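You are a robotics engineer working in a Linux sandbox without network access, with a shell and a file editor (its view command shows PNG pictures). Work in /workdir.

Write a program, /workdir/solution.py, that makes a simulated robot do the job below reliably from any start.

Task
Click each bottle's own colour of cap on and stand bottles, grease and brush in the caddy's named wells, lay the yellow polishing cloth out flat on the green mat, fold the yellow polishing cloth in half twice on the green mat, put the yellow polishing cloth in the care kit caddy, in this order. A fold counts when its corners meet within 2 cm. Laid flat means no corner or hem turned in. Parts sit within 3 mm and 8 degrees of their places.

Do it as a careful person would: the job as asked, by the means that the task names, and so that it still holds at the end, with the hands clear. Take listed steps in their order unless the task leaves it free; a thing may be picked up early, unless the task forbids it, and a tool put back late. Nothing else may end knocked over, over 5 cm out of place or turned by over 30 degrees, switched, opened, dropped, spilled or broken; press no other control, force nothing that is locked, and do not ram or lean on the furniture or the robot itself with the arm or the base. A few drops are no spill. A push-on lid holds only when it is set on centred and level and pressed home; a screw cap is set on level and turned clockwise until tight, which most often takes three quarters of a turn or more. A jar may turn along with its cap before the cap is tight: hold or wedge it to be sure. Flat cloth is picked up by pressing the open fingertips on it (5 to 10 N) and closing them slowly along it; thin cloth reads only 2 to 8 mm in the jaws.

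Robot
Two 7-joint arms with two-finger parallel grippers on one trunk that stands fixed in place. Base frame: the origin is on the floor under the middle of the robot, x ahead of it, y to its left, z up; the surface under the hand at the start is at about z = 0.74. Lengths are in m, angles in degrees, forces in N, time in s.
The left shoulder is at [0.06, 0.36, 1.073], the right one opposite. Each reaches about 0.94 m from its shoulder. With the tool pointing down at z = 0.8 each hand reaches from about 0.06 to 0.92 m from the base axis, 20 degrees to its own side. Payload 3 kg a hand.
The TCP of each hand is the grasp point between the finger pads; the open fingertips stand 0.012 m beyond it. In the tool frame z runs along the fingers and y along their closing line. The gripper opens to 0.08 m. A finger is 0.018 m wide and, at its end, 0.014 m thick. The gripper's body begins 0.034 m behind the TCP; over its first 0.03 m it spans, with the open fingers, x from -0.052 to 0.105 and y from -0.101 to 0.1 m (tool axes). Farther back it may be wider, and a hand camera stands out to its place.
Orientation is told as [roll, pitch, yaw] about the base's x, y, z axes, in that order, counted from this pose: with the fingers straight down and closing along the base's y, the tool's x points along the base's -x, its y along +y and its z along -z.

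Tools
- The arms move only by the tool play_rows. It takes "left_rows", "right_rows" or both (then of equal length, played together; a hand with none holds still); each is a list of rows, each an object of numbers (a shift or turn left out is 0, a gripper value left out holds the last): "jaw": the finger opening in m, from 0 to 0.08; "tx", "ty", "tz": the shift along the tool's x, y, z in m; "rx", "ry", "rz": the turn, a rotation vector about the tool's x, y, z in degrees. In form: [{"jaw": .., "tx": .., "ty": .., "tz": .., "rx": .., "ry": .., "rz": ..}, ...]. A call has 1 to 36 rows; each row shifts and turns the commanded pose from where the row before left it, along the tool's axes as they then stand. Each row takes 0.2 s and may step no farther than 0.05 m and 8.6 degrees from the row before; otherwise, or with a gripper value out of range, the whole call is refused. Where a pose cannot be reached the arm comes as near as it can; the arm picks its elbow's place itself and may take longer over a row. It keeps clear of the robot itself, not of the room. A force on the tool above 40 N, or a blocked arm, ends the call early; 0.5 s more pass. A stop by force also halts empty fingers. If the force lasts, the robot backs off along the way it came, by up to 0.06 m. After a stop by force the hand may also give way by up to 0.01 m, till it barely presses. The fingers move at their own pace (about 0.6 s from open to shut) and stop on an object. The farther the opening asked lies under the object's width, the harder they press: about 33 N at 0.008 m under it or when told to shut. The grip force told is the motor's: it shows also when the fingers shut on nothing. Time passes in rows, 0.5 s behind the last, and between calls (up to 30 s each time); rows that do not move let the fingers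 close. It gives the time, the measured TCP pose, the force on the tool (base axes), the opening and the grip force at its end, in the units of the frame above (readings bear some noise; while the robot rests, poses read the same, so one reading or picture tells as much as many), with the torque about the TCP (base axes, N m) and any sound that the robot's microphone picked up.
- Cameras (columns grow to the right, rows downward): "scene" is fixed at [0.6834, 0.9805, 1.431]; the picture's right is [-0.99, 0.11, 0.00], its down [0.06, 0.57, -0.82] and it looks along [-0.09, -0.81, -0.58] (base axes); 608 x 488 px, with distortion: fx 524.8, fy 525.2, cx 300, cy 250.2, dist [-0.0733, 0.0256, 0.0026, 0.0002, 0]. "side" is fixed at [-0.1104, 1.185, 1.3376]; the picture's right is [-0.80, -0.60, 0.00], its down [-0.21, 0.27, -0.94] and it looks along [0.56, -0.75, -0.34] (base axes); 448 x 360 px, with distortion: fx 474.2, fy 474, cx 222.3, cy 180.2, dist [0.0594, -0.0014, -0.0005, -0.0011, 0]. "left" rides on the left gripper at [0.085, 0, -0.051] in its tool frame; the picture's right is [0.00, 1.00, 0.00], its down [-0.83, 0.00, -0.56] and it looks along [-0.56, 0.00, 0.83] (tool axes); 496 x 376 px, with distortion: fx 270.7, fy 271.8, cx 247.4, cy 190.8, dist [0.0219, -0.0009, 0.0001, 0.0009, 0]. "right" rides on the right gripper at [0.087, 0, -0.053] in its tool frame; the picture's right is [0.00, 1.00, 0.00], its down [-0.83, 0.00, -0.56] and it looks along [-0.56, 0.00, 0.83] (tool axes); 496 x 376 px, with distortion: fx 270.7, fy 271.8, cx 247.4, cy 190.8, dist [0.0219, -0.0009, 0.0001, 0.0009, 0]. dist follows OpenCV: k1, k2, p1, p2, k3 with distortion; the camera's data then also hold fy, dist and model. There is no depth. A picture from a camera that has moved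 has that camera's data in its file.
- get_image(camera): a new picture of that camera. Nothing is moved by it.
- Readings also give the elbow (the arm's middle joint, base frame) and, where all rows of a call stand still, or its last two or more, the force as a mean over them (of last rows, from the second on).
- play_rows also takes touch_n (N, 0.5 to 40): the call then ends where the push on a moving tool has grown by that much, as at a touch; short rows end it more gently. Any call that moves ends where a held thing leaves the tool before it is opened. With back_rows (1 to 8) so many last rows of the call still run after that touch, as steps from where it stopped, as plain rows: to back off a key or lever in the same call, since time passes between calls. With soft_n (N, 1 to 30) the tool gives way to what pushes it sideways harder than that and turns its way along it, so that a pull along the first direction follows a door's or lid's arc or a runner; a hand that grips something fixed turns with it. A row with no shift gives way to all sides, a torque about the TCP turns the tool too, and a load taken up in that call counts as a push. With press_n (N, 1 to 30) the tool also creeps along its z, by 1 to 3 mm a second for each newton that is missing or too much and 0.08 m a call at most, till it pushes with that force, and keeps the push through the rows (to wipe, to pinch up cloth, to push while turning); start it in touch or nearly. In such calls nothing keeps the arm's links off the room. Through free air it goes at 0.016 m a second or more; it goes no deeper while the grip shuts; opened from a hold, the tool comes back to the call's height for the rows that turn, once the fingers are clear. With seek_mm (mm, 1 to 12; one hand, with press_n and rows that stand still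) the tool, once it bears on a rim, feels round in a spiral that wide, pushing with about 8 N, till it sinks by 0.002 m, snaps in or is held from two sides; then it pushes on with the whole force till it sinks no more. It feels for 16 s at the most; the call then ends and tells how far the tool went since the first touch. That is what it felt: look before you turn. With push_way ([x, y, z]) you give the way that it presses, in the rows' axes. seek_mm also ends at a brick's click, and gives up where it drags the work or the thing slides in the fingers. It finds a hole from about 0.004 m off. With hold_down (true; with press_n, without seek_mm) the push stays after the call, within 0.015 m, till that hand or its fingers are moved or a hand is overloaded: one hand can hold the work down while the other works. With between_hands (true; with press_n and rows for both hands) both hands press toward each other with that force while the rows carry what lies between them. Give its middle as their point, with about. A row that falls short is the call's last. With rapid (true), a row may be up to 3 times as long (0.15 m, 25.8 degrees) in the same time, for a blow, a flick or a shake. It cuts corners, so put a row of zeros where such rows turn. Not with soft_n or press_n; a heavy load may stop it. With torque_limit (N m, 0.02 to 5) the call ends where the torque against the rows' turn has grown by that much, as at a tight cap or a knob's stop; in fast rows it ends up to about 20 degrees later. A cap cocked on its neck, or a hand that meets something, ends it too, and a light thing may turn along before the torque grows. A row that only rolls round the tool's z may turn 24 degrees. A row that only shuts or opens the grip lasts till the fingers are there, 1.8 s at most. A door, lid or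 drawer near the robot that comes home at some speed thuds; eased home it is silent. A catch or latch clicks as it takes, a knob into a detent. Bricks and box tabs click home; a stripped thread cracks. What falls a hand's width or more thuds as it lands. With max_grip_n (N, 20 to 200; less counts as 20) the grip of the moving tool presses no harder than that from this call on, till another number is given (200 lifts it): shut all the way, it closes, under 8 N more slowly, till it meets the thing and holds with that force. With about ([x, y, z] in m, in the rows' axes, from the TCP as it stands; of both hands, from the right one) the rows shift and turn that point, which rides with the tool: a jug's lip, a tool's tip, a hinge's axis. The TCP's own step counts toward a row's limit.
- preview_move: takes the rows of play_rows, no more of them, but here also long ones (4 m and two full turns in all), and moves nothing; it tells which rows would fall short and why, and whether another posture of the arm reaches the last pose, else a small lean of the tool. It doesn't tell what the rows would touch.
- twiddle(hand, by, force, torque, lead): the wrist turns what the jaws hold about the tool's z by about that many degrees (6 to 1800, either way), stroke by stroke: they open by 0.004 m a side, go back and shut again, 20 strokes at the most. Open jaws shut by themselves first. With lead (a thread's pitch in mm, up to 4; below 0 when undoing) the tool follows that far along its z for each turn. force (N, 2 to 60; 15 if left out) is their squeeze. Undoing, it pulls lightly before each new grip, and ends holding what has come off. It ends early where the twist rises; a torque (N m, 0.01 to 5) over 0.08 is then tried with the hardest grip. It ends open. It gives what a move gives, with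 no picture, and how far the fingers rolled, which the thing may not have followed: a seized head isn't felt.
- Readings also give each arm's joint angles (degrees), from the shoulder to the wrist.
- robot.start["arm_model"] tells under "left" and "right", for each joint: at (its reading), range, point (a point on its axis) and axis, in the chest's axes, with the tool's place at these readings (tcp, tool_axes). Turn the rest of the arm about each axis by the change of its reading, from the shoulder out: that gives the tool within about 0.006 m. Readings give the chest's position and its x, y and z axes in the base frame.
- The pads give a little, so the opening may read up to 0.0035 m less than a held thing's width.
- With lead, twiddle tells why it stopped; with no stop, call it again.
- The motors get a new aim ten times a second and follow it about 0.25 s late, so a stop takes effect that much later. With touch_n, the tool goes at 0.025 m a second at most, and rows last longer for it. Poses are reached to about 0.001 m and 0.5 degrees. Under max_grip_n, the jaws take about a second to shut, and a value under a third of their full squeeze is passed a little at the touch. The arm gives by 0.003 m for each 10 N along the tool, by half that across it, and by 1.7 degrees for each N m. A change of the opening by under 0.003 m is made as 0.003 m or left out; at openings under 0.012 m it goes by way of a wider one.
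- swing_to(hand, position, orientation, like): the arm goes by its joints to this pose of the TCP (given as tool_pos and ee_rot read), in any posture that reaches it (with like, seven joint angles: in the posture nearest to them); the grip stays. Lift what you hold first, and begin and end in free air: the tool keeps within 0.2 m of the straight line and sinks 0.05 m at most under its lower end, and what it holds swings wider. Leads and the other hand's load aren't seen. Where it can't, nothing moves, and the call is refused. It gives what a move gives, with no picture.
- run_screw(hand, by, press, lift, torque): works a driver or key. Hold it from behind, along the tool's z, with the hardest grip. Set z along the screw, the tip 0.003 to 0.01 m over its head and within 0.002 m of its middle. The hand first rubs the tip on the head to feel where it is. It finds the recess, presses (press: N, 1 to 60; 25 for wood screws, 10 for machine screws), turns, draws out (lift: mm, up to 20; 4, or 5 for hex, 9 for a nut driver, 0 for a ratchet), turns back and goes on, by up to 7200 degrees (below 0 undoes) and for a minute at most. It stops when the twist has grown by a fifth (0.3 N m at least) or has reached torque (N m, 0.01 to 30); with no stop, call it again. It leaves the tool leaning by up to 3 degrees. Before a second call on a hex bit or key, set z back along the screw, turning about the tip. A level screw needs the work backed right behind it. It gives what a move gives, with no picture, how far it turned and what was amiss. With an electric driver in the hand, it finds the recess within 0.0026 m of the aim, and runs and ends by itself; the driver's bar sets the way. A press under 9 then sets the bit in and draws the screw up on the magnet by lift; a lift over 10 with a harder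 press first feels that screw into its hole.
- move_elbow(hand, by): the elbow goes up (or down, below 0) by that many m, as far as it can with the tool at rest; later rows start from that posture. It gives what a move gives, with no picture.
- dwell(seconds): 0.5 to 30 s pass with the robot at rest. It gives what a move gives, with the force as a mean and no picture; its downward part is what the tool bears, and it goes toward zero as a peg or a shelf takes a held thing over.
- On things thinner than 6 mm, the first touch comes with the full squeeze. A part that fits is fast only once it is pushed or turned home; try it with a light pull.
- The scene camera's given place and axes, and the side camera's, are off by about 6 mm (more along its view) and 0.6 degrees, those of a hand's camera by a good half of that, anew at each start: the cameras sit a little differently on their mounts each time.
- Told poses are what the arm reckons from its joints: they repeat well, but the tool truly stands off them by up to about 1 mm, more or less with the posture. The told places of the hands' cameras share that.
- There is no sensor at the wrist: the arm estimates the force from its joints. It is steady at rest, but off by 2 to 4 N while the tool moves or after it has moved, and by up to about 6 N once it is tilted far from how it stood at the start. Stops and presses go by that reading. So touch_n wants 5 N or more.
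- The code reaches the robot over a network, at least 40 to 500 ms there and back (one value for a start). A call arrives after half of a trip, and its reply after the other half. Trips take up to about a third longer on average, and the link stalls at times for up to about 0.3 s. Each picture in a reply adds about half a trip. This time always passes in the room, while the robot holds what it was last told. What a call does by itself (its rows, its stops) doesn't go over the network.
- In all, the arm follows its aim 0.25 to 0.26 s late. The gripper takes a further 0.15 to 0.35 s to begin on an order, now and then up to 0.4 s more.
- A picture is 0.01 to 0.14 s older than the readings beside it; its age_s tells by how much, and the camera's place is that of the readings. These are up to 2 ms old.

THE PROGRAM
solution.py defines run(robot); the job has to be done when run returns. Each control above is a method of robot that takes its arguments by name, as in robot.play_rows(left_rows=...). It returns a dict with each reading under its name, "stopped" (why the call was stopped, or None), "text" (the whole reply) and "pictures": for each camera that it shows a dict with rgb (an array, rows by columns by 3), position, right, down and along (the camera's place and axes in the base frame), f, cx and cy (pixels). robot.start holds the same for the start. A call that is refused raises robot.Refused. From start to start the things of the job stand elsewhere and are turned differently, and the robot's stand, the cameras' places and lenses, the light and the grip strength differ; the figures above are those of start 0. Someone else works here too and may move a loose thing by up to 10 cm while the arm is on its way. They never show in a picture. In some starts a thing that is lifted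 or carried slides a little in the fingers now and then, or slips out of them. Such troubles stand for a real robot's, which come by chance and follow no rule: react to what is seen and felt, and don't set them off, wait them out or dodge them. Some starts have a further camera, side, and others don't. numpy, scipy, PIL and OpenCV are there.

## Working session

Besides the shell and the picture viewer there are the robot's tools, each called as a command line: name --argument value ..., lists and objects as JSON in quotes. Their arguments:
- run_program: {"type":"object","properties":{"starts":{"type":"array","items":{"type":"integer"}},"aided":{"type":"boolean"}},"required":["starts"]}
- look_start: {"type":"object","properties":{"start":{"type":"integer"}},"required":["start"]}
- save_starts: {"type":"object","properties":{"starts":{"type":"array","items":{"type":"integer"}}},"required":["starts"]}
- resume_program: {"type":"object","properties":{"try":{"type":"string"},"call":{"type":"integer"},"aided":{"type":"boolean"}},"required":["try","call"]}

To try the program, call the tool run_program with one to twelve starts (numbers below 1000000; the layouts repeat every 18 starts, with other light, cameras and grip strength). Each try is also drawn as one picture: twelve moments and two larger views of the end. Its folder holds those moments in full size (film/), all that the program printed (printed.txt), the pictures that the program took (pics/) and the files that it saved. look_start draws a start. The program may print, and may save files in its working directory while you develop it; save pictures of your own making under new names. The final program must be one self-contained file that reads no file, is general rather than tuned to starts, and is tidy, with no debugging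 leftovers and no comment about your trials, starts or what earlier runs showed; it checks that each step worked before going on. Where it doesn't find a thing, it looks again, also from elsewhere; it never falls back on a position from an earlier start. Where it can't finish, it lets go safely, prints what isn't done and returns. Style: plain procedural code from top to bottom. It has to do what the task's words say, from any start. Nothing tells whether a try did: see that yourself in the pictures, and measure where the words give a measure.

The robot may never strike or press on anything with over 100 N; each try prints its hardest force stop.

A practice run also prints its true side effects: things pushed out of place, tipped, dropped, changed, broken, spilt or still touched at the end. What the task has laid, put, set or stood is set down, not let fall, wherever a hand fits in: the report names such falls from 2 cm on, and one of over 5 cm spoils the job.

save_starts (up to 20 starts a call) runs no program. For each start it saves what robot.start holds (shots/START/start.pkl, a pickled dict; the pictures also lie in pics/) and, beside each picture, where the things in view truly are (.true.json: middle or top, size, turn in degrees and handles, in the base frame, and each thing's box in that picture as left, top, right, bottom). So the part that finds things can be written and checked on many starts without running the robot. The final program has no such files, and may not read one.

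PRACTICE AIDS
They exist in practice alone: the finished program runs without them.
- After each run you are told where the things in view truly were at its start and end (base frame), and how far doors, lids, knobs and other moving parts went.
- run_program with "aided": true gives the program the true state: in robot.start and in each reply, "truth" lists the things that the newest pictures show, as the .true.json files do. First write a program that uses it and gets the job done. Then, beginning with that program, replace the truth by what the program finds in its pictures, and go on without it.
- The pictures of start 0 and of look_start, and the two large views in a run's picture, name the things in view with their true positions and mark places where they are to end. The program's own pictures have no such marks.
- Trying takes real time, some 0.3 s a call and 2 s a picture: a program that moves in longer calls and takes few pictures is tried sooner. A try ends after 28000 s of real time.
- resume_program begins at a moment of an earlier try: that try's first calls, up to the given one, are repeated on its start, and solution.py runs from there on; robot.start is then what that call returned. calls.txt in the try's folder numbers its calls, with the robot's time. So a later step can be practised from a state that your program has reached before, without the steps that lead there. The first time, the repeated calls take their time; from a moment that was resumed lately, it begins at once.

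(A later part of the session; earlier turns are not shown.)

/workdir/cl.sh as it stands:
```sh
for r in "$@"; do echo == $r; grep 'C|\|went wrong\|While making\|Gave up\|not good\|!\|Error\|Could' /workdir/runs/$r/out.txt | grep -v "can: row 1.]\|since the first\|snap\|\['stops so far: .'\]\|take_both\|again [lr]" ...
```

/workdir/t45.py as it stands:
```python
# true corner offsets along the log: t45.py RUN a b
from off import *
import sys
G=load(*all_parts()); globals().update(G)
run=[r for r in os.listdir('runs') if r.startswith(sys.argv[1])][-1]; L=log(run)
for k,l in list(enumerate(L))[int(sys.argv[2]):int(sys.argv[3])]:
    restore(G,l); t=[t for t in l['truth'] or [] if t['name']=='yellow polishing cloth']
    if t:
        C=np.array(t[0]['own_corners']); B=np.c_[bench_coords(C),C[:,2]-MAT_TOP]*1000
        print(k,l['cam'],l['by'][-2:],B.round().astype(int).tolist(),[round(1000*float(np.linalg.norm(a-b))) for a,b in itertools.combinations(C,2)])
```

```bash
cd /workdir && cat src/p1_motion.py src/p5_run.py src/dev.py
```

```text
# ---------------------------------------------------------------- geometry

def heading(angle):
    return np.array([np.cos(np.radians(angle)), np.sin(np.radians(angle))])


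def angle_of(vector):
    return np.degrees(np.arctan2(vector[1], vector[0]))


def wrap(angle, period=360.0):
    return (angle + period / 2) % period - period / 2


def unit(vector):
    return vector / max(np.linalg.norm(vector), 1e-9)


def distance(a, b):
    """Level distance between two points."""
    return float(np.hypot(a[0] - b[0], a[1] - b[1]))


def at_height(point, z):
    return np.array([point[0], point[1], z])


def make_pose(point, yaw, lean=(0.0, 0.0)):
    return np.array([*point, yaw, *lean], float)


def tilted(point, yaw, tilt):
    """A pose that leans about the fingers' closing line; a tilt above 0 points them away from the camera."""
    return make_pose(point, yaw, tilt * heading(yaw))


def shifted(pose, dx=0.0, dy=0.0, dz=0.0):
    return pose + [dx, dy, dz, 0, 0, 0]


def tool_axes(pose):
    lean, turn = (cv2.Rodrigues(np.radians(vector))[0] for vector in ([pose[5], -pose[4], 0.0], [0.0, 0.0, pose[3]]))
    return lean @ turn @ FINGERS_DOWN


def measured(hand):
    """The TCP and the tool's axes as they read."""
    turn = Rotation.from_euler('xyz', readings[hand + '_ee_rot'], degrees=True).as_matrix()
    return np.array(readings[hand + '_tool_pos']), turn @ FINGERS_DOWN


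def measured_pose(hand):
    """The pose as it reads, with the yaw unwrapped the way the wrist is wound."""
    point, axes = measured(hand)
    lean = unit(axes[:2, 2]) * np.degrees(np.arccos(np.clip(-axes[2, 2], -1, 1)))
    yaw = angle_of(-(tool_axes(make_pose(point, 0, lean)) @ FINGERS_DOWN).T @ axes[:, 0])
    joints = readings[hand + '_joint angles']
    wound = (joints[6] - joints[0] - joints[2]) * (1 if hand == 'left' else -1)
    return make_pose(point, wound + wrap(yaw - wound), lean)


def bench_point(u, v, z=TABLE):
    """Bench axes start at the mat's middle: u runs away from the caddy, v away from the wall."""
    return at_height(world['mat'] + u * heading(world['mat_yaw']) + v * heading(world['mat_yaw'] + 90), z)


def bench_coords(points):
    axes = np.array([heading(world['mat_yaw']), heading(world['mat_yaw'] + 90)])
    return (np.asarray(points)[..., :2] - world['mat']) @ axes.T


# ---------------------------------------------------------------- what an arm can do

def shoulder(hand):
    return np.array(readings['chest position']) + world['shoulders'][hand]


def bearing(hand, point):
    return angle_of(point[:2] - shoulder(hand)[:2])


def wrist_of(hand, point, axes):
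    flange = point - HAND_LENGTH * axes[:, 2]
    arm = unit(flange - shoulder(hand))
    return flange - WRIST_OFFSET * unit(arm - (arm @ axes[:, 2]) * axes[:, 2])


def stretch(hand, pose):
    return np.linalg.norm(wrist_of(hand, pose[:3], tool_axes(pose)) - shoulder(hand))


def can_reach(hand, pose):
    twist = (pose[3] - bearing(hand, pose)) * (1 if hand == 'left' else -1)
    return 0.22 < stretch(hand, pose) <= REACH + 1e-3 and -200 <= twist <= 105


def reaching(hand, point, yaw, lean=(0.0, 0.0)):
    """A pose at a point that leans farther outward, if the reach demands it."""
    for extra in range(47):
        pose = make_pose(point, yaw, lean + extra * heading(bearing(hand, point)))
        if stretch(hand, pose) <= REACH:
            break
    return pose


def in_reach(hand, point):
    return stretch(hand, make_pose(point, 0, 45 * heading(bearing(hand, point)))) <= REACH


def yaw_choices(hand, point, yaw, period=180):
    """The yaws, a period apart, that the wrist can take at a point."""
    side = 1 if hand == 'left' else -1
    first = bearing(hand, point) + wrap(yaw - bearing(hand, point))
    return [y for y in first + np.arange(-360, 361, period) if -200 <= (y - bearing(hand, point)) * side <= 105]


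def hand_boxes(jaw):
    finger = [[[-0.009, 0.009], [jaw / 2, jaw / 2 + 0.014], [-0.01, TIP]],
              [[-0.011, 0.011], [jaw / 2, jaw / 2 + 0.027], [-0.034, -0.01]]]
    twin = [[x, [-y[1], -y[0]], z] for x, y, z in finger]
    return np.concatenate([HAND_BOXES, finger, twin])


def box_corners(pose, boxes):
    corners = np.array([corner for box in boxes for corner in itertools.product(*box)])
    return pose[:3] + corners @ tool_axes(pose).T


def gap_to_points(pose, boxes, points):
    if not len(points):
        return 1.0
    local = ((points - pose[:3]) @ tool_axes(pose))[:, None, :]
    outside = np.maximum(np.maximum(boxes[:, :, 0] - local, local - boxes[:, :, 1]), 0)
    return float(np.linalg.norm(outside, axis=2).min())


def room_gap(pose, jaw=0.08, points=()):
    """The hand's least distance from the wall, the bench top (its fingers aside) and the points."""
    body = box_corners(pose, HAND_BOXES)
    return min(body[:, 2].min() - MAT_TOP, bench_coords(body)[:, 1].min() - world['wall'] - 0.01,
               gap_to_points(pose, hand_boxes(jaw), points))


def wrist_clears(hand, pose, points):
    """Whether the wrist, which sinks as the hand leans, stays above the points."""
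    offsets = points - wrist_of(hand, pose[:3], tool_axes(pose))
    return not ((np.hypot(offsets[:, 0], offsets[:, 1]) < 0.15) & (offsets[:, 2] > -0.066)).any()


def poses_at(hand, point, yaws, jaw, points, tilts=(0,), under=()):
    """The ways to have the TCP at a point, come from above, each as its cost and its pose."""
    tall, points = points[points[:, 2] > TABLE + 0.07], points[np.linalg.norm(points[:, :2] - point[:2], axis=1) < 0.17]
    options = []
    for tilt, wanted in itertools.product(tilts, yaws):
        for yaw in yaw_choices(hand, point, wanted, 360):
            pose = tilted(point + [0, 0, 1e-4 * abs(tilt)], yaw, tilt)
            if can_reach(hand, pose) and can_reach(hand, shifted(pose, dz=0.12)) and gap_to_points(pose, HAND_BOXES, under) > 0.002:
                gap = room_gap(pose, jaw, points)
                if gap > 0.003 and wrist_clears(hand, pose, tall) and unhindered(hand, pose) and unhindered(hand, shifted(pose, dz=0.12)):
                    cost = (abs(yaw - bearing(hand, point)) + 0.3 * abs(yaw - aims[hand][3])) / 120 + abs(tilt) / 10
                    options.append((cost + 150 * max(0.02 - gap, 0), pose))
    return options


def cheapest(options):
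    """Of some tuples that begin with a cost, the one that costs least; None if there is none."""
    return min((option for option in options if option and np.isfinite(option[0])), key=lambda option: option[0], default=None)


def arm_spheres(hand, pose):
    """The arm, elbow up, with the room that the robot keeps round it, as spheres: rows of x, y, z and radius."""
    axes, start = tool_axes(pose), shoulder(hand)
    wrist = wrist_of(hand, pose[:3], axes)
    span = min(np.linalg.norm(wrist - start), UPPER_ARM + FOREARM - 1e-3)
    along = unit(wrist - start)
    ahead = (span ** 2 + UPPER_ARM ** 2 - FOREARM ** 2) / (2 * span)
    elbow = start + along * ahead + unit([0, 0, 1] - along * along[2]) * np.sqrt(max(UPPER_ARM ** 2 - ahead ** 2, 0))
    spheres = [[*p, 0.085] for p in np.linspace(start, elbow, 4)] + [[*p, 0.085] for p in np.linspace(elbow, wrist, 7)]
    for x, y, z, radius in ((0, 0, -0.26, 0.075), (0, 0, -0.2, 0.075), (0, 0, -0.135, 0.06), (0, -0.07, -0.07, 0.042),
                            (0, 0, -0.07, 0.052), (0, 0.07, -0.07, 0.042), (0.088, 0, -0.06, 0.028), (0, 0, -0.01, 0.03)):
        spheres.append([*(pose[:3] + axes @ [x, y, z]), radius])
    return np.array(spheres)


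def arms_gap(poses):
    a, b = (arm_spheres(hand, poses[hand]) for hand in HANDS)
    return float((np.linalg.norm(a[:, None, :3] - b[:, :3], axis=2) - a[:, 3:] - b[:, 3]).min())


# ---------------------------------------------------------------- moving

def call(control, **arguments):
    try:
        reply = getattr(robot, control)(**arguments)
    except robot.Refused as refusal:
        raise Trouble(f'{control} was refused: {refusal}')
    readings.update({name: value for name, value in reply.items() if name != 'pictures'})
    return reply


def rows_through(hand, poses):
    point, axes = measured(hand)
    rows = []
    for pose in poses:
        next_axes = tool_axes(pose)
        step = [*(axes.T @ (pose[:3] - point)), *Rotation.from_matrix(axes.T @ next_axes).as_rotvec(degrees=True)]
        rows.append(dict(zip(('tx', 'ty', 'tz', 'rx', 'ry', 'rz'), map(float, step))))
        point, axes = pose[:3], next_axes
    return rows


def miss(hand, pose):
    """How far the hand stands from a pose, a degree counting as 2 mm."""
    point, axes = measured(hand)
    turn = Rotation.from_matrix(axes.T @ tool_axes(pose)).magnitude()
    return np.linalg.norm(point - pose[:3]) + 0.002 * np.degrees(turn)


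def move_hands(paths, step=0.04, turn=7.0, jaw=None, rest=0, **options):
    """Moves one or both hands through their waypoints. Tells whether a touch that was asked for ended it."""
    now = {hand: aims[hand] if miss(hand, aims[hand]) < 0.003 else measured_pose(hand) for hand in paths}
    poses = {hand: [] for hand in paths}
    for waypoints in zip(*paths.values()):
        legs = [goal - now[hand] for hand, goal in zip(paths, waypoints)]
        count = max(max(np.linalg.norm(leg[:3]) / step, (abs(leg[3]) + np.linalg.norm(leg[4:])) / turn) for leg in legs)
        count = max(1, int(np.ceil(count - 1e-6)))
        for hand, goal in zip(paths, waypoints):
            poses[hand] += list(np.linspace(now[hand], goal, count + 1)[1:])
            now[hand] = goal
    for hand in paths:
        poses[hand] += [now[hand]] * rest
    while any(poses.values()):
        rows = {hand + '_rows': rows_through(hand, poses[hand][:36]) for hand in paths}
        for hand in paths:
            if jaw is not None:
                rows[hand + '_rows'][0]['jaw'] = float(jaw)
            aims[hand], poses[hand] = poses[hand][:36][-1], poses[hand][36:]
        stopped = call('play_rows', **rows, **options)['stopped']
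        if not stopped and astray(paths) and 'out of reach' not in readings['text']:
            stopped = call('play_rows', **{hand + '_rows': rows_through(hand, [aims[hand]]) for hand in paths})['stopped']
        if stopped or astray(paths):
            aims.update({hand: measured_pose(hand) for hand in paths})
            if stopped and 'as much as was asked' in stopped:
                return True
            raise Trouble(stopped or 'an arm fell short')
    return False


def astray(hands):
    return any(miss(hand, aims[hand]) > 0.012 for hand in hands)


def move(hand, *waypoints, **options):
    return move_hands({hand: waypoints}, **options)


def set_jaws(hands, jaw, **options):
    """Opens or shuts the fingers where the hands stand."""
    stopped = call('play_rows', **{hand + '_rows': [{'jaw': float(jaw)}, {}] for hand in hands}, **options)['stopped']
    if stopped and jaw == 0:
        aims.update({hand: measured_pose(hand) for hand in hands})
        raise Trouble(stopped)


def width(hand):
    return readings[hand + '_width']


def lifted(hand, pose, z):
    """The same pose, no lower than z, leaning more if the reach demands it."""
    return reaching(hand, at_height(pose, max(pose[2], z)), pose[3], pose[4:])


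def path_gap(hand, waypoints):
    """How near a hand's arm comes to the other one on its way through some poses."""
    path = np.concatenate([np.linspace(a, b, 6)[1:] for a, b in zip([aims[hand]] + waypoints, waypoints)])
    return min(arms_gap({hand: pose, OTHER[hand]: aims[OTHER[hand]]}) for pose in path)


def unhindered(hand, pose):
    """Whether a pose is clear of the other arm, if that one holds the cloth and so can't make way."""
    return OTHER[hand] not in world['pinched'] or arms_gap({hand: pose, OTHER[hand]: aims[OTHER[hand]]}) > 0.012


def make_way(hand, waypoints):
    if OTHER[hand] not in world['pinched'] and path_gap(hand, waypoints) < 0.05:
        park(OTHER[hand], [aims[hand]] + waypoints)


def travel(hand, goal, z=TRAVEL_Z, **options):
    """Up, across above everything on the bench and round the other arm, and down to the goal."""
    raise_elbow(hand)
    legs = [lifted(hand, aims[hand], z), lifted(hand, goal, z), goal]
    if distance(aims[hand], goal) < 0.02 and abs(aims[hand][3] - goal[3]) < 10:
        legs = [goal]
    make_way(hand, legs)
    if len(legs) > 1 and path_gap(hand, legs) < 0.02:
        middle = (legs[0] + legs[1]) / 2
        bends = [shifted(middle, *(aside * unit((middle - aims[OTHER[hand]])[:2]))) for aside in (0.0, 0.06, 0.12, 0.2, 0.3)]
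        routes = [[legs[0], lifted(hand, bend, z), *legs[1:]] for bend in bends if in_reach(hand, bend[:3])]
        legs = max(routes or [legs], key=lambda route: min(path_gap(hand, route), 0.03))
    starts = [aims[hand]] + legs
    move(hand, *([leg for leg, start in zip(legs, starts) if np.abs(leg - start).max() > 1e-4] or [goal]), **options)


def park(hand, others):
    """Takes a hand back near its shoulder, clear of the wall and of the poses that the other hand is to take."""
    options = []
    for angle, span in itertools.product(range(-75, 76, 15), (0.3, 0.38)):
        pose = make_pose(at_height(shoulder(hand)[:2] + span * heading(angle), TABLE + 0.36), angle)
        gap = min(arms_gap({hand: pose, OTHER[hand]: other}) for other in others)
        options.append((min(gap, 0.16) - 5 * max(0.07 - room_gap(pose), 0) - 0.03 * distance(pose, aims[hand]) - 2e-4 * abs(angle), pose))
    goal = max(options, key=lambda option: option[0])[1]
    if miss(hand, goal) > 0.02:
        move(hand, lifted(hand, aims[hand], TRAVEL_Z + 0.05), goal)
        raise_elbow(hand)


def raise_elbow(hand):
    """Undoes the sideways drift of the elbow that turns of the wrist bring about."""
    if abs(readings[hand + '_joint angles'][2]) > 45 and aims[hand][2] > TRAVEL_Z - 0.05:
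        call('move_elbow', hand=hand, by=0.3)


# ---------------------------------------------------------------- the job

def find_bench():
    views = [prepared(picture, camera) for camera, picture in robot.start['pictures'].items()]
    for hand in (None, *HANDS):
        if hand:
            inward = 0.12 * heading(bearing(hand, aims[hand]))
            move(hand, shifted(aims[hand], *-inward, 0.05))
            views = [look(camera) for camera in robot.start['pictures']]
        mat = find_mat(views)
        if mat:
            world['mat'], world['mat_yaw'] = mat
            world['wall'] = find_wall(views)
            if world['wall']:
                world['heap_grid'] = make_grid(bench_point(-0.1, -0.15), world['mat_yaw'], 0.5, 0.36, 0.01)
                world['heaps'] = {colour: np.zeros(world['heap_grid'].shape[:2]) for colour in ('orange', 'yellow')}
                return
    raise Trouble('the mat and the bench are not to be seen')


def loose_parts():
    return [name for name in PARTS if name not in world['stowed'] and not (name.endswith(' cap') and world['capped'].get(name[:-4]))]


def make_safe():
    """Recovers from a mishap, also from one that happens meanwhile."""
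    for _ in range(3):
        try:
            return recover()
        except Trouble as trouble:
            print(f'While making things safe: {trouble}.')
            back_off()


def persist(step, *arguments):
    """Does a step; after a mishap it makes things safe, looks again and tries anew."""
    for attempt in range(TRIES):
        try:
            if attempt and loose_parts():
                search('caddy', *loose_parts())
            return step(*arguments)
        except Trouble as trouble:
            print(f'A step went wrong: {trouble}.')
            make_safe()
    raise Trouble('the same step went wrong too often')


def pack_cloth():
    persist(find_mat_closely)
    world['cloth'] = bench_point(*CLOTH_LOOKOUTS[0])[:2]
    if not any(persist(cloth_step) for _ in range(CLOTH_STEPS)):
        raise Trouble('the cloth would not lie as it should')


def undone():
    return ([f'cap the {bottle} bottle' for bottle in BOTTLES if not world['capped'].get(bottle)]
            + [f'stand the {name} in its well' for name in WELLS if name not in world['stowed']]
            + ['lay the cloth flat and fold it', 'fold the cloth again', 'put the cloth in the caddy'][len(world['spines']):])


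def run(the_robot):
    global robot
    robot = the_robot
    readings.update(robot.start)
    aims.update({hand: measured_pose(hand) for hand in HANDS})
    mounts.clear()
    world.clear()
    world.update({'shoulders': {hand: np.array(robot.start['arm_model'][hand]['point'][0]) for hand in HANDS}, 'parts': {}, 'held': {},
                  'capped': {}, 'stowed': set(), 'pinched': set(), 'leading': [], 'by hem': False, 'spines': []})
    try:
        find_bench()
        persist(search, 'caddy', *PARTS)
        for hand in HANDS:
            persist(calibrate, hand)
        for bottle in BOTTLES:
            persist(click_cap, bottle)
        for name in WELLS:
            persist(stand_in_well, name)
        pack_cloth()
    except Trouble as trouble:
        make_safe()
        print(f'Gave up, as {trouble}. Not done: ' + '; '.join(undone()) + '.')


# ---- development only
import sys, pickle, time, traceback, functools
LOG=[]; CALLS=[]; TRUTH=[]; DEPTH=[0]
_call=call
def call(control, **a):
    r=_call(control, **a)
    if r.get('truth'): TRUTH[:]=r['truth']
    if control=='get_image':
        p=dict(r['pictures'][a['camera']]); p['rgb']=cv2.imencode('.png',p['rgb'])[1]
        LOG.append(dict(cam=a['camera'],pic=p,truth=r.get('truth'),S={k:v for k,v in readings.items() if k not in('pictures','text','truth')},
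                        world=pickle.dumps({k:v for k,v in world.items() if k!='heap_grid'}),mounts=dict(mounts),aims=dict(aims),by=[f.name for f in traceback.extract_stack()[-7:-2]]))
    else:
        CALLS.append(dict(control=control,a={k:(v if not k.endswith('_rows') else len(v)) for k,v in a.items()},S={k:v for k,v in readings.items() if k not in('pictures','truth','arm_model')},aims=dict(aims),by=[f.name for f in traceback.extract_stack()[-7:-1]],n=len(LOG)))
        extra=[l[:150] for l in r['text'].split('\n') if not l.startswith(('stops so far','hardest press','left_','right_','chest','t:','left joints','right joints')) and 'as much as was asked' not in l]
        if extra: print('  '*DEPTH[0]+'!',r['t'],extra)
    return r
def short(x):
    if isinstance(x,np.ndarray): return str(np.round(x,4).tolist()) if x.size<13 else 'arr'
    if isinstance(x,dict): return ('cloth(%.4f,%s,%s)'%(x['area'],x['whole'],[(np.round(bench_coords(c['at']),3).tolist(),round(c['quality'],2)) for c in x['corners']]) if 'outline' in x else 'corner(%s,%.2f)'%(np.round(bench_coords(x['at']),3).tolist(),x['quality']) if 'quality' in x else '{'+','.join(f'{k}:{short(v)}' for k,v in x.items())+'}' if len(x)<8 else 'dict')
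    if isinstance(x,(tuple,list,set)): return '('+','.join(short(v) for v in list(x)[:8])+')'
    if isinstance(x,(float,np.floating)): return '%.4f'%x
    return 'fn' if callable(x) else str(x)
def traced(name):
    f=globals()[name]
    def g(*a,**k):
        print('  '*DEPTH[0]+name,short(a),'t',readings.get('t'),'#%d'%len(LOG)); DEPTH[0]+=1
        try: r=f(*a,**k)
        finally: DEPTH[0]-=1
        if r is not None: print('  '*DEPTH[0]+' ->',short(r))
        return r
    globals()[name]=g
def traced1(name):
    f=globals()[name]
    def g(*a,**k):
        r=f(*a,**k); print('  '*DEPTH[0]+name,short(a),'->',short(r),'t',readings.get('t'),'#%d'%len(LOG)); return r
    globals()[name]=g
def traced0(name):
    f=globals()[name]
    def g(*a,**k):
        print('  '*DEPTH[0]+'C|',name); DEPTH[0]+=1
        try: return f(*a,**k)
        finally: DEPTH[0]-=1
    globals()[name]=g
for n in 'search calibrate pick shift set_down click_cap stand_in_well into_well recover'.split(): traced(n)
for n in 'lower note_things'.split(): traced1(n)
for n in 'lay_by_corner lay_by_side fold_once fold_twice stow_cloth'.split(): traced0(n)
def bc(p): return np.round([*bench_coords(p),p[2]-MAT_TOP],3).tolist()
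def true_cloth():
    t=[t for t in TRUTH if t['name']=='yellow polishing cloth']
    return (np.array(t[0]['own_corners']),t[0]['lies_open']) if t else (None,None)
def say(*a): print('  '*DEPTH[0]+'C|',*a)
_see=see_cloth
def see_cloth(*a):
    cl=_see(*a); C,o=true_cloth()
    if readings['t']>TMAX: raise SystemError('time')
    if C is not None:
        ids=lambda p:min((round(distance(p,c)*1000),k) for k,c in enumerate(C))
        r=rectangle(cl['outline']); T=np.array([t['at'] for t in box_tips(cl)]); g=[round(1000*float(np.linalg.norm(a-b))) for a,b in itertools.combinations(C,2)]
        more='gaps %s'%g if world['spines'] else 'sides %s off %s z %s %s'%((1000*np.linalg.norm(T-np.roll(T,1,0),axis=1)).round().astype(int),[ids(t)[0] for t in T],(1000*(C[[ids(t)[1] for t in T],2]-MAT_TOP)).round().astype(int),'FLAT' if lies_flat(cl) else '') if o>0.85 else 'hems '+' '.join('%.1f%s'%(f,'TF'[max(ids(e['at'])[0] for e in ends)>12]) for f,ends in whole_hems(cl))
        say('see #%d t%.0f open %.2f area %.2f %.0fx%.0f'%(len(LOG)-1,readings['t'],o,cl['area']/SIDE**2,1000*r[2],1000*r[3]),more)
    return cl
TMAX=2000
_see0=_see
def held(tag):
    look('scene'); C,o=true_cloth()
    if C is not None: say(tag,'#%d'%(len(LOG)-1),*['%s w%.1f %s'%(h[0],1000*width(h),' '.join('c%d%s'%(k,(1000*(c-measured(h)[0])@measured(h)[1]).round().astype(int).tolist()) for k,c in enumerate(C) if np.linalg.norm(c-measured(h)[0])<0.06)) for h in sorted(world['pinched'])])
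_pinch=pinch
def pinch(*a,**k):
    try: return _pinch(*a,**k)
    finally:
        if PICS: [look(h) for h in a[0]]
        held('pinch')
_plan=plan_sweep
def plan_sweep(sk,places):
    s=_plan(sk,places)
    if s: say('sweep span %.3f base %s way %.0f line %.0f L%s R%s gap %.3f'%(s['span'],bench_coords(s['base']).round(2),s['way']-world['mat_yaw'],s['line']-world['mat_yaw'],s['left'].astype(int),s['right'].astype(int),min(arms_gap(station(s,*p)) for p in places)))
    return s
PICS=False
def report(tag,cam='scene'):
    look(cam); C,_=true_cloth(); ax=np.array([heading(world['spines'][-1]),heading(world['spines'][-1]+90)])
    if C is not None: say(tag,'#%d'%(len(LOG)-1),[(1000*np.r_[ax@(c[:2]-C[0,:2]),c[2]-MAT_TOP]).round().astype(int).tolist() for c in C],'gaps',[round(1000*float(np.linalg.norm(a-b))) for a,b in itertools.combinations(C,2)])
_again=spot_again
def spot_again(view,corner,eye):
    p=_again(view,corner,eye); C,_=true_cloth(); ax=np.array([corner['inward'],heading(angle_of(corner['inward'])+90)])
    if C is not None: say('again',view['camera'],'#%d'%(len(LOG)-1),'moved',(1000*ax@(p-corner['at'])).round(),'true',[(1000*np.r_[ax@(c[:2]-p),c[2]-MAT_TOP]).round().tolist() for c in C if distance(c,p)<0.03])
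    return p
def resumed(r):
    global robot
    robot=r; st=pickle.loads(STATE); readings.update(st['S']); readings.update(r.start); world.update(st['world']); world['pinched']=set(world['pinched']); world.setdefault('leading',[]); world.setdefault('by hem',False); world.setdefault('spines',[]); mounts.update(st['mounts'])
    world['heap_grid']=make_grid(bench_point(-0.1,-0.15),world['mat_yaw'],0.5,0.36,0.01)
    aims.update({h:measured_pose(h) for h in HANDS})
    for h in HANDS:
        if h not in mounts: calibrate(h)
    exec(RESUME)
STATE=None
_run=run
def run(r):
    out=sys.stdout; sys.stdout=open('out.txt','w',buffering=1)
    try: (resumed if STATE else _run)(r)
    except Exception: traceback.print_exc(file=sys.stdout); print(traceback.format_exc()[-300:],file=out)
    finally: print(mounts); pickle.dump(LOG,open('log.pkl','wb')); pickle.dump(CALLS,open('calls.pkl','wb'))
TRIES=3
```

```bash
cd /workdir && grep -n "^def " src/p2_vision.py src/p3_parts.py && sed -n '/^def find_cloth/,$p' src/p2_vision.py && sed -n '/^def recover/,/^def [a-z]/p' src/p3_parts.py
```

```text
src/p2_vision.py:5:def prepared(picture, camera):
src/p2_vision.py:20:def hiding(view, points, margin=4):
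src/p2_vision.py:27:def mounted(view, mount):
src/p2_vision.py:34:def look(camera):
src/p2_vision.py:38:def ramp(value, low, high):
src/p2_vision.py:42:def balanced(rgb):
src/p2_vision.py:54:def colour_maps(rgb):
src/p2_vision.py:73:def project(view, points):
src/p2_vision.py:83:def on_level(view, pixels, z):
src/p2_vision.py:90:def make_grid(middle, yaw, half_length, half_width, cell):
src/p2_vision.py:96:def grid_points(grid, cells):
src/p2_vision.py:100:def grid_cells(grid, points):
src/p2_vision.py:104:def from_above(view, grid, z, *names):
src/p2_vision.py:110:def disc(radius):
src/p2_vision.py:114:def blobs(mask, least=1):
src/p2_vision.py:121:def rectangle(points):
src/p2_vision.py:129:def find_mat(views):
src/p2_vision.py:144:def find_wall(views):
src/p2_vision.py:159:def find_words(view, middle, reach):
src/p2_vision.py:176:def caddy_points(caddy, local):
src/p2_vision.py:181:def find_caddy(view, near, reach=0.25):
src/p2_vision.py:207:def fit_mount(sightings, caddy):
src/p2_vision.py:220:def outline(name, section, yaw):
src/p2_vision.py:228:def stencil(view, grid, level, name, foot, yaw):
src/p2_vision.py:239:def sections(name):
src/p2_vision.py:247:def skin(name, foot, yaw):
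src/p2_vision.py:254:def part_height(name):
src/p2_vision.py:258:def fit_lid(view, foot, reach, cell):
src/p2_vision.py:277:def fit_part(view, name, foot, yaw=0.0, reach=0.008, cell=0.0005):
src/p2_vision.py:299:def view_middle(view):
src/p2_vision.py:304:def find_part(view, name):
src/p2_vision.py:322:def on_bench(point, beyond=0.05):
src/p2_vision.py:327:def caddy_coords(points):
src/p2_vision.py:332:def floor_at(point):
src/p2_vision.py:341:def find_cloth(view, level=CLOTH_LEVEL):
src/p2_vision.py:360:def fit_line(points):
src/p2_vision.py:366:def find_corners(outline, clear):
src/p2_vision.py:383:def hem_flaws(cloth, a, b):
src/p2_vision.py:391:def tip_of(outline, near, outward, reach, pull=0.0):
src/p2_vision.py:400:def spot_again(view, spot, eye):
src/p2_vision.py:413:def box_tips(cloth):
src/p3_parts.py:5:def viewpoint(hand, target, span, yaws=range(-90, 91, 30), tilts=(-20, -10, 0, 10, 20, 30)):
src/p3_parts.py:16:def look_at(target, span, hands=HANDS, **choices):
src/p3_parts.py:26:def note_heaps(view):
src/p3_parts.py:36:def note_things(view, wanted=None):
src/p3_parts.py:58:def search(*names):
src/p3_parts.py:75:def calibrate(hand):
src/p3_parts.py:93:def clutter(*but):
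src/p3_parts.py:106:def well_place(name):
src/p3_parts.py:110:def seat_place(bottle):
src/p3_parts.py:114:def grip_height(name):
src/p3_parts.py:121:def grip_width(name):
src/p3_parts.py:125:def pose_for(hand, name, place, slack, tilts=(0,), but=()):
src/p3_parts.py:135:def held_part(hand):
src/p3_parts.py:141:def hover(hand, pose):
src/p3_parts.py:146:def aim_at(hand, wanted, plan):
src/p3_parts.py:165:def check_hold(hand):
src/p3_parts.py:170:def come_over(hand, pose, clear):
src/p3_parts.py:174:def lower(hand, pose, clear, beyond, force=5):
src/p3_parts.py:181:def pick(hand, name, tilts=(0,)):
src/p3_parts.py:196:def let_go(hand):
src/p3_parts.py:206:def free_spot(hand, name, tilt, for_hands):
src/p3_parts.py:220:def set_down(hand, for_hands):
src/p3_parts.py:229:def hand_for(name, place, but=()):
src/p3_parts.py:249:def shift(name, for_hands):
src/p3_parts.py:261:def click_cap(bottle):
src/p3_parts.py:277:def into_well(hand, name):
src/p3_parts.py:294:def stand_in_well(name):
src/p3_parts.py:309:def back_off():
src/p3_parts.py:318:def recover():
def find_cloth(view, level=CLOTH_LEVEL):
    """The cloth's outline (anticlockwise, a point every 2 mm), its area, middle and corners; None if it isn't seen."""
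    grid = make_grid(view_middle(view), 0, 0.4, 0.4, 0.001)
    yellow, free = from_above(view, grid, level, 'yellow', 'free')
    mask = cv2.morphologyEx((yellow * free > 0.5).astype(np.uint8), cv2.MORPH_CLOSE, disc(1))
    contours = cv2.findContours(cv2.morphologyEx(mask, cv2.MORPH_OPEN, disc(1)), cv2.RETR_EXTERNAL, cv2.CHAIN_APPROX_NONE)[0]
    contour = max(contours, key=cv2.contourArea, default=None)
    if contour is None or cv2.contourArea(contour) < 2000:
        return None
    cells = contour[::1 if cv2.contourArea(contour, True) > 0 else -1, 0].astype(float)
    cells = np.mean([np.roll(cells, k, axis=0) for k in (-1, 0, 1)], axis=0)
    way = np.cumsum(np.linalg.norm(cells - np.roll(cells, 1, axis=0), axis=1))
    cells = np.column_stack([np.interp(np.arange(0, way[-1], 2), way, axis, period=way[-1]) for axis in cells.T])
    clear = cv2.erode((free > 0.5).astype(np.uint8), disc(4), borderValue=0)[tuple(np.round(cells).astype(int).T[::-1])] > 0
    moments, points = cv2.moments(contour), grid_points(grid, cells)
    return {'outline': points, 'whole': clear.all(), 'area': moments['m00'] * 1e-6, 'corners': find_corners(points, clear),
            'middle': grid_points(grid, [moments['m10'] / moments['m00'], moments['m01'] / moments['m00']])}


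def fit_line(points):
    """A point of the line through some points, its direction from the first to the last, and their scatter round it."""
    _, spread, axes = np.linalg.svd(points - points.mean(axis=0))
    return points.mean(axis=0), axes[0] * np.sign(axes[0] @ (points[-1] - points[0])), spread[1] / np.sqrt(len(points))


def find_corners(outline, clear):
    """The tips of an outline, each with how much it looks like a corner of the cloth itself: square, sharp and straight."""
    ahead, behind = ((np.roll(outline, k, axis=0) - outline).T for k in (-8, 8))
    angles = (angle_of(behind) - angle_of(ahead)) % 360
    corners = []
    for k in np.flatnonzero((angles < 145) & (angles <= np.min([np.roll(angles, k) for k in range(-7, 8)], axis=0))):
        if clear[np.arange(k - 8, k + 9) % len(clear)].all():
            (a, first, bent_a), (b, second, bent_b) = (fit_line(outline[(k + way * np.arange(2, 14)) % len(outline)]) for way in (1, -1))
            angle = (angle_of(second) - angle_of(first)) % 360
            meet = a + first * np.linalg.lstsq(np.column_stack([first, -second]), b - a, rcond=None)[0][0]
            blunt = np.linalg.norm(outline - meet, axis=1).min()
            flaws = ((angle - 90) / 22) ** 2 + (max(blunt - 0.0012, 0) / 0.002) ** 2 + ((bent_a + bent_b) / 0.0015) ** 2
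            corners.append({'kind': 'corner', 'at': meet if blunt < 0.004 else outline[k], 'inward': heading(angle_of(first) + angle / 2),
                            'quality': float(np.exp(-flaws / 2)), 'index': k})
    return corners


def hem_flaws(cloth, a, b):
    """How little the outline, going anticlockwise from one tip to another, looks like one whole hem; under 5 it does."""
    line, outline = angle_of(b['at'] - a['at']), np.roll(cloth['outline'], -a['index'], axis=0)
    bend = np.abs((outline[:(b['index'] - a['index']) % len(outline)] - a['at']) @ heading(line + 90)).max()
    skews = wrap(np.array([angle_of(a['inward']) - 45, angle_of(b['inward']) - 135]) - line)
    return ((distance(a['at'], b['at']) - SIDE) / 0.012) ** 2 + (bend / 0.016) ** 2 + ((skews / 16) ** 2).sum() + 2 - a['quality'] - b['quality']


def tip_of(outline, near, outward, reach, pull=0.0):
    """The point of an outline, within a reach of some place, that lies farthest in a direction; None if there is none.

    With some pull, the point of a straight stretch is the one abreast of the place.
    """
    points = outline[np.linalg.norm(outline - near, axis=1) < reach]
    return points[(points @ outward - pull * np.abs((points - near) @ [-outward[1], outward[0]])).argmax()] if len(points) else None


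def spot_again(view, spot, eye):
    """Where a spot on the cloth's edge lies that was first seen from an eye. It may stand up, so it is sought along that first ray."""
    cloth, foot, options = find_cloth(view), at_height(spot['at'], CLOTH_LEVEL), []
    for rise in np.arange(0.0, 0.04, 0.002) if cloth else ():
        place = on_level(view, project(view, foot + rise * (eye - foot) / (eye - foot)[2]), CLOTH_LEVEL)[0]
        tip = tip_of(cloth['outline'], place, -spot['inward'], 0.015, 0.4)
        if tip is not None:
            options.append((distance(tip, place) + 0.15 * rise, on_level(view, project(view, at_height(tip, CLOTH_LEVEL)), CLOTH_LEVEL + rise)[0]))
    if not options:
        raise Trouble('the cloth is not where it was seen')
    return cheapest(options)[1]


def box_tips(cloth):
    """The four corners, anticlockwise, of a cloth that is roughly a rectangle; the first two share a short side."""
    middle, yaw, _, _ = rectangle(cloth['outline'])
    return [{'kind': 'corner', 'at': tip_of(cloth['outline'], middle, heading(angle), 1.0), 'inward': -heading(angle)}
            for angle in yaw + np.arange(-45, 270, 90)]
def recover():
    """After a mishap: sets down what is held, and brings the empty hands up."""
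    aims.update({hand: measured_pose(hand) for hand in HANDS})
    put_cloth_down()
    for hand in HANDS:
        if hand in world['held']:
            set_jaws([hand], 0.0)
        if hand in world['held'] and width(hand) > 0.008:
            world['held'][hand] = (*world['held'][hand][:2], width(hand), world['held'][hand][3])
            set_down(hand, [hand])
        world['held'].pop(hand, None)
        if aims[hand][2] < TRAVEL_Z - 0.03:
            set_jaws([hand], min(width(hand) + 0.015, 0.08))
            move(hand, lifted(hand, aims[hand], TRAVEL_Z), step=0.02)
```

```bash
cd /workdir && python3 t45.py 067 4 14; python3 t45.py 066 2 10; W=170 bash cl.sh 054_start19 054_start20 054_start21 054_start22 | head -120
```

```text
4 left ['pinch', 'pinch'] [[68, 116, 4], [52, -161, 5], [-221, -143, 8], [-209, 128, 1]] [278, 389, 278, 274, 390, 271]
5 scene ['pinch', 'held'] [[68, 95, 4], [55, -138, 5], [-219, -124, 1], [-209, 109, 1]] [233, 361, 278, 274, 361, 234]
6 left ['see_cloth', 'look_at'] [[60, 98, 5], [60, 93, 1], [-216, 93, 1], [-217, 96, 2]] [6, 277, 277, 276, 277, 4]
7 left ['pinch', 'pinch'] [[60, 98, 5], [60, 93, 1], [-216, 93, 1], [-217, 96, 2]] [6, 277, 277, 276, 277, 4]
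8 scene ['pinch', 'held'] [[54, 81, 5], [54, 78, 1], [-210, 78, 1], [-210, 81, 2]] [5, 264, 264, 264, 264, 3]
9 left ['see_cloth', 'look_at'] [[-110, 117, 6], [-93, 117, 4], [-95, 112, 2], [-100, 115, 1]] [18, 17, 11, 6, 9, 6]
10 left ['search', 'look_at'] [[-110, 117, 6], [-93, 117, 4], [-95, 112, 2], [-100, 115, 1]] [18, 17, 11, 6, 9, 6]
11 left ['pinch', 'pinch'] [[-110, 117, 6], [-93, 117, 4], [-95, 112, 2], [-100, 115, 1]] [18, 17, 11, 6, 9, 6]
12 scene ['pinch', 'held'] [[-113, 117, 9], [-94, 120, 4], [-96, 115, 2], [-103, 116, 1]] [20, 18, 13, 6, 10, 6]
13 left ['see_cloth', 'look_at'] [[-368, 132, 8], [-351, 118, 7], [-353, 116, 5], [-353, 119, 3]] [22, 22, 21, 4, 5, 3]
2 right ['pinch', 'pinch'] [[68, 116, 4], [52, -161, 5], [-221, -143, 8], [-209, 128, 1]] [278, 389, 278, 274, 390, 271]
3 left ['pinch', 'pinch'] [[68, 116, 4], [52, -161, 5], [-221, -143, 8], [-209, 128, 1]] [278, 389, 278, 274, 390, 271]
4 scene ['pinch', 'held'] [[68, 88, 4], [55, -131, 5], [-218, -120, 1], [-209, 105, 1]] [220, 353, 277, 273, 354, 224]
5 scene ['lay_folded', 'follow'] [[57, -173, 19], [56, -179, 18], [-218, -158, 19], [-219, -144, 20]] [6, 275, 277, 275, 277, 13]
6 scene ['lay_folded', 'follow'] [[61, -66, 1], [58, -74, 7], [-215, -56, 2], [-218, -49, 1]] [11, 276, 279, 274, 277, 8]
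7 scene ['lay_folded', 'follow'] [[58, -179, 20], [58, -182, 26], [-218, -173, 25], [-218, -165, 20]] [7, 276, 276, 276, 276, 10]
8 scene ['lay_folded', 'follow'] [[57, -92, 1], [56, -93, 10], [-216, -74, 2], [-219, -74, 1]] [9, 274, 276, 274, 276, 2]
9 scene ['lay_folded', 'follow'] [[61, 204, 35], [59, 199, 33], [-214, 208, 44], [-207, 236, 44]] [6, 275, 270, 273, 269, 29]
== 054_start19
A step went wrong: the fingers met something over the grease.
see #37 t250 open 0.28 area 0.28 216x134 hems 
lay_by_corner
pinch #39 r w3.0 c0[-12, -25, 49] c2[24, -12, 15]
see #40 t288 open 0.50 area 0.41 224x206 hems 
lay_by_side
pinch #42 l w10.4 c1[9, -1, 22] r w3.0 c2[25, -10, 18]
sweep span 0.238 base [-0.1   0.04] way -90 line -160 L[0 6] R[180   0] gap 0.032
see #43 t326 open 0.85 area 0.89 277x254 hems 3.1F 2.4F 0.6T
pinch #46 l w1.9 c0[7, 3, 23] r w1.9 c3[6, -1, 4]
sweep span 0.254 base [-0.08  0.  ] way -90 line -180 L[ 0 24] R[180   0] gap 0.012
see #48 t377 open 0.97 area 1.03 280x278 sides [269 263 274 275] off [1, 3, 1, 2] z [10  1  1  2] 
pinch #51 l w1.5 c1[12, 0, 11] r w1.9 c2[10, 0, 13]
sweep span 0.255 base [-0.08  0.  ] way -90 line -180 L[ 0 24] R[180   0] gap 0.013
see #53 t436 open 1.00 area 1.05 281x280 sides [274 276 276 271] off [2, 3, 1, 2] z [5 4 1 8] FLAT
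pinch #56 l w1.9 c0[6, 0, 2] r w1.9 c3[14, -1, 11]
lower left #57 shift [-6. -8.] true-seen [[0.0, 2.0, 5.0]]
lower right #58 shift [12. 22.] true-seen [[-3.0, -0.0, 1.0]]
lower left #59 shift [2. 7.] true-seen [[-1.0, 2.0, 5.0]]
lower right #60 shift [1. 9.] true-seen [[-4.0, -2.0, 1.0]]
lower left #61 shift [-1.  7.] true-seen [[0.0, 1.0, 5.0]]
lower right #62 shift [-4.  9.] true-seen [[-3.0, -2.0, 3.0]]
folded #63 [[-8, -130, 6], [-9, -133, 4], [-27, 137, -1], [-13, 138, 14]] gaps [4, 268, 268, 271, 271, 20]
see #64 t484 open 0.52 area 0.53 284x143 gaps [4, 268, 268, 271, 271, 20]
turn_strip
sweep span 0.105 base [-0.09 -0.05] way -250 line -160 L[ 0 18] R[180  18] gap 0.033
see #65 t508 open 0.51 area 0.53 284x142 gaps [5, 267, 267, 271, 271, 20]
pinch #68 l w2.2  r w2.6 c2[17, 33, 46] c3[8, 0, 10]
lower right #69 shift [15. 36.] true-seen [[2.0, -2.0, 6.0], [-0.0, 1.0, 4.0]]
lower right #70 shift [-0. 10.] true-seen [[2.0, -1.0, 6.0], [-0.0, 1.0, 4.0]]
lower right #71 shift [ 1. 11.] true-seen [[1.0, -2.0, 6.0], [-1.0, 1.0, 4.0]]
folded #72 [[-8, 66, 3], [-10, 68, 1], [129, -51, 8], [5, 62, 15]] gaps [4, 180, 18, 184, 21, 168]
see #73 t559 open 0.28 area 0.29 168x143 gaps [4, 180, 18, 184, 21, 168]
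stow_cloth
pinch #76 l w4.1 c2[-13, 2, 9]
see #77 t598 open 0.24 area 0.27 172x152 gaps [21, 141, 18, 152, 32, 148]
The fold is not good enough; the cloth is spread out again.
lay_by_corner
pinch #79 r w11.1 c2[-47, -33, 14]
  ! 627.6 ['stopped in row 19 (left hand): the arm was blocked (arm near the other arm); the commanded pose is now the measured one']
A step went wrong: stopped in row 19 (left hand): the arm was blocked (arm near the other arm); the commanded pose is now the measured one.
see #80 t641 open 0.24 area 0.25 158x151 hems 
lay_by_corner
pinch #82 r w2.6 
see #83 t683 open 0.43 area 0.34 192x177 hems 
lay_by_side
see #84 t700 open 0.44 area 0.46 275x172 hems 6.8F
pinch #87 l w2.6 c2[12, 0, 14] r w3.3 c3[14, 3, 47]
sweep span 0.231 base [-0.13 -0.  ] way -74 line -180 L[ 0 18] R[180  12] gap 0.012
see #88 t754 open 0.76 area 0.82 279x267 hems 2.8F 0.7T
pinch #91 l w2.6 c1[0, -1, 11] r w1.5 c0[7, 1, 14]
sweep span 0.245 base [-0.09  0.  ] way -90 line -180 L[ 0 24] R[180   0] gap 0.010
    if readings['t']>TMAX: raise SystemError('time')
SystemError: time
== 054_start20
see #32 t229 open 0.28 area 0.28 207x148 hems 
lay_by_corner
pinch #34 r w2.7 c2[-21, 21, 22]
see #35 t270 open 0.53 area 0.44 229x215 hems 
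lay_by_side
pinch #37 l w2.3 c0[34, 2, 10] r w2.7 c2[-25, 16, 24]
sweep span 0.282 base [-0.08  0.05] way -90 line -160 L[0 0] R[180   0] gap 0.037
see #38 t306 open 0.50 area 0.52 274x238 hems 3.1F
pinch #41 l w2.3 c1[3, 11, 22] r w2.7 c2[-8, -21, 35]
sweep span 0.233 base [-0.12 -0.  ] way -74 line -180 L[ 0 18] R[180  12] gap 0.013
see #42 t350 open 0.92 area 0.95 275x274 sides [272 270 248 246] off [1, 4, 2, 1] z [3 3 3 7] 
pinch #45 l w2.0 c0[3, 0, 11] r w2.0 c3[7, 1, -2]
sweep span 0.251 base [-0.08 -0.  ] way -90 line -180 L[ 0 24] R[180   0] gap 0.011
see #46 t403 open 0.99 area 1.03 280x278 sides [268 269 267 267] off [3, 3, 3, 1] z [1 1 2 5] 
pinch #49 l w2.3 c1[9, 0, 12] r w2.0 c2[11, 1, 6]
sweep span 0.250 base [-0.08  0.  ] way -90 line -180 L[ 0 24] R[180   0] gap 0.011
see #50 t456 open 0.99 area 1.03 280x280 sides [260 271 274 268] off [4, 3, 3, 5] z [ 1  1  4 14] 
pinch #53 l w2.3 c0[8, 0, 13] r w2.0 c3[15, 1, 11]
sweep span 0.252 base [-0.08 -0.  ] way -90 line -180 L[ 0 24] R[180   0] gap 0.012
see #54 t510 open 0.97 area 1.03 280x277 sides [262 258 276 270] off [3, 5, 4, 4] z [13  1  1 12] 
pinch #57 l w2.3 c1[10, 0, 13] r w5.5 c2[10, 2, 6]
sweep span 0.258 base [-0.08  0.  ] way -90 line -180 L[ 0 24] R[180   0] gap 0.013
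see #58 t565 open 0.98 area 1.04 283x277 sides [273 256 271 273] off [6, 6, 5, 1] z [15  1  7  7] 
pinch #61 l w2.0 c3[1, 0, -6] r w2.3 c2[2, 0, 1]
sweep span 0.253 base [-0.08  0.  ] way -90 line -180 L[ 0 24] R[180   0] gap 0.012
see #62 t616 open 1.00 area 1.05 280x280 sides [268 276 270 274] off [3, 5, 5, 3] z [11 10  1  1] 
pinch #65 l w2.3 c0[2, 0, 0] r w2.3 c1[-1, 1, 12]
sweep span 0.247 base [-0.08  0.  ] way -90 line -180 L[ 0 24] R[180   0] gap 0.010
see #66 t672 open 0.98 area 1.03 278x276 sides [272 271 257 258] off [3, 3, 16, 4] z [ 1  7 12  1] 
pinch #69 l w2.0 c3[0, 0, 13] r w2.0 c2[9, 0, 3]
sweep span 0.251 base [-0.08  0.  ] way -90 line -180 L[ 0 24] R[180   0] gap 0.011
see #70 t727 open 0.99 area 1.04 281x279 sides [266 266 260 273] off [9, 3, 6, 4] z [ 7 10  1  1] 
pinch #73 l w2.7 c3[-6, 0, 0] r w2.3 c2[11, 1, 2]
sweep span 0.252 base [-0.08 -0.  ] way -90 line -180 L[ 0 24] R[180   0] gap 0.012
    if readings['t']>TMAX: raise SystemError('time')
SystemError: time
== 054_start21
A step went wrong: the wash cap is not in the fingers.
see #36 t277 open 0.29 area 0.29 223x135 hems 
lay_by_corner
pinch #38 r w2.5 c3[-4, 0, 13]
see #39 t314 open 0.76 area 0.69 279x235 hems 
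lay_by_side
pinch #41 l w3.5  r w2.5 c3[-4, -1, 13]
sweep span 0.248 base [-0.09  0.04] way -90 line -160 L[0 6] R[180   0] gap 0.032
see #42 t353 open 0.79 area 0.82 276x270 hems 0.5T
pinch #45 l w2.3 c1[9, -1, 13] r w2.3 c2[5, 0, 6]
sweep span 0.256 base [-0.11 -0.  ] way -74 line -180 L[ 0 12] R[180  12] gap 0.012
see #46 t407 open 0.98 area 1.03 279x278 sides [265 265 269 269] off [7, 4, 5, 3] z [16  1 13  7] FLAT
pinch #49 l w0.0 c0[12, 0, 13] r w1.8 c3[-2, 0, 3]
A step went wrong: the fingers do not hold the cloth.
see #51 t454 open 0.98 area 1.02 280x272 sides [269 260 266 257] off [7, 4, 10, 1] z [16  1 18  6] 
pinch #54 l w1.8 c1[1, 0, -5] r w1.8 c2[0, -1, 13]
sweep span 0.251 base [-0.12 -0.  ] way -74 line -180 L[ 0 12] R[180  12] gap 0.010
see #55 t509 open 0.99 area 1.04 279x279 sides [272 269 264 270] off [5, 7, 2, 3] z [ 1 18  6 12] 
pinch #58 l w2.3 c0[9, 0, 6] r w0.0 c3[-10, 1, 17]
A step went wrong: the fingers do not hold the cloth.
see #60 t558 open 0.98 area 1.03 279x277 sides [272 268 272 250] off [2, 2, 20, 2] z [12  6 16  5] 
pinch #63 l w1.8 c1[-1, 0, -4] r w1.8 c2[10, 0, 2]
sweep span 0.249 base [-0.12 -0.  ] way -74 line -180 L[ 0 18] R[180  12] gap 0.015
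see #64 t611 open 0.99 area 1.03 279x279 sides [272 270 274 254] off [4, 2, 18, 1] z [12  5 17  4] 
pinch #67 l w1.8 c1[9, 0, -3] r w1.8 c2[10, 0, 3]
sweep span 0.250 base [-0.12 -0.  ] way -74 line -180 L[ 0 18] R[180  12] gap 0.015
see #68 t665 open 1.00 area 1.05 282x279 sides [272 273 255 274] off [2, 17, 1, 2] z [ 5 17  2 10] 
```

```bash
cd /workdir && cat off.py | head -60; cat t35.py | head -40; ls runs | tail -30 | tr '\n' ' '
```

```text
import pickle,json,glob,numpy as np,cv2,time,os
def load(*parts):
    src=''.join(open(f'/workdir/src/{p}.py').read() for p in parts); g={}; exec(compile(src,'sol','exec'),g); return g
def all_parts(): return [os.path.basename(f)[:-3] for f in sorted(glob.glob('/workdir/src/p[0-9]_*.py'))]
def start_truth(s):
    T={}
    for f in glob.glob(f'/workdir/shots/{s}/pics/*.true.json'):
        d=json.load(open(f)); d=d['things'] if 'things' in d else list(d.values())[0]
        for t in d: T[(t['name'],tuple(t.get('centre',t.get('top'))))]=t
    return list(T.values())
def restore(G,l):
    G['readings'].update(l['S']); w=G['world']; w.clear(); w.update(pickle.loads(l['world'])); G['mounts'].clear(); G['mounts'].update(l['mounts']); G['aims'].update(l['aims'])
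    if 'mat' in w: w['heap_grid']=G['make_grid'](G['bench_point'](-0.1,-0.15),w['mat_yaw'],0.5,0.36,0.01)
    p=dict(l['pic']); p['rgb']=cv2.imdecode(p['rgb'],1); return G['prepared'](p,l['cam'])
def log(run): return pickle.load(open(f'/workdir/runs/{run}/log.pkl','rb'))
def sheet(ims,cols,out='/workdir/v/a.png',scale=1.0,tags=None):
    ims=[np.clip(i,0,255).astype(np.uint8) for i in ims]; ims=[np.dstack([i]*3) if i.ndim==2 else i.copy() for i in ims]
    ims=[cv2.resize(i,None,fx=scale,fy=scale,interpolation=cv2.INTER_AREA) for i in ims]
    h=max(i.shape[0] for i in ims); w=max(i.shape[1] for i in ims); W=np.zeros((h*((len(ims)+cols-1)//cols),w*cols,3),np.uint8)
    for k,i in enumerate(ims):
        if tags: cv2.putText(i,str(tags[k]),(3,13),0,0.45,(255,0,255),1,cv2.LINE_AA)
        W[h*(k//cols):h*(k//cols)+i.shape[0],w*(k%cols):w*(k%cols)+i.shape[1]]=i
    cv2.imwrite(out,W[...,::-1])
# top-down crops of the cloth at every see_cloth: t35.py RUN[,RUN] [cols] [size]
from off import *
import sys
G=load(*all_parts()); globals().update(G)
ims=[];tags=[]; S=int(sys.argv[3]) if len(sys.argv)>3 else 220
for run in sys.argv[1].split(','):
    run,*sel=run.split(':'); L=log(run)
    for k,l in enumerate(L):
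        if 'see_cloth' not in l['by'] or (sel and not int(sel[0])<=k<int(sel[1])): continue
        v=restore(G,l); cl=find_cloth(v)
        if not cl: continue
        lo,hi=bench_coords(cl['outline']).min(0),bench_coords(cl['outline']).max(0)
        g=make_grid(bench_point(*(lo+hi)/2),world['mat_yaw'],0.185,0.185,0.37/S)[::-1]
        im=np.clip(from_above(v,g,CLOTH_LEVEL,'rgb')[0],0,255).astype(np.uint8).copy(); px=lambda p:tuple(int(x) for x in grid_cells(g,p[:2]))
        for c in cl['corners']:
            if c['quality']>0.3: cv2.putText(im,'%d'%(10*c['quality']),px(c['at']-0.012*c['inward']),0,0.35,(255,255,255),1)
        t=[t for t in (l['truth'] or []) if t['name']=='yellow polishing cloth']
        for j,c in enumerate(t[0]['own_corners'] if t else []):
            p=px(on_level(v,project(v,np.array(c)),CLOTH_LEVEL)[0]); cv2.circle(im,p,3,(255,0,0),1); cv2.putText(im,str(j),(p[0]+3,p[1]+10),0,0.4,(0,0,255),1)
        ims.append(im); tags.append(f"{run[9:]}#{k}")
sheet(ims,int(sys.argv[2]) if len(sys.argv)>2 else 7,tags=tags)
050_start9 051_start1 052_start2 053_start2 054_start18 054_start19 054_start20 054_start21 054_start22 054_start23 054_start24 054_start25 054_start26 054_start27 054_start28 054_start31 055_start19 056_start19 057_start19 058_start19 059_start19 060_start19 061_start19 062_start19 063_start19 064_start19 065_start19 066_start19 067_start19 068_start19 
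```

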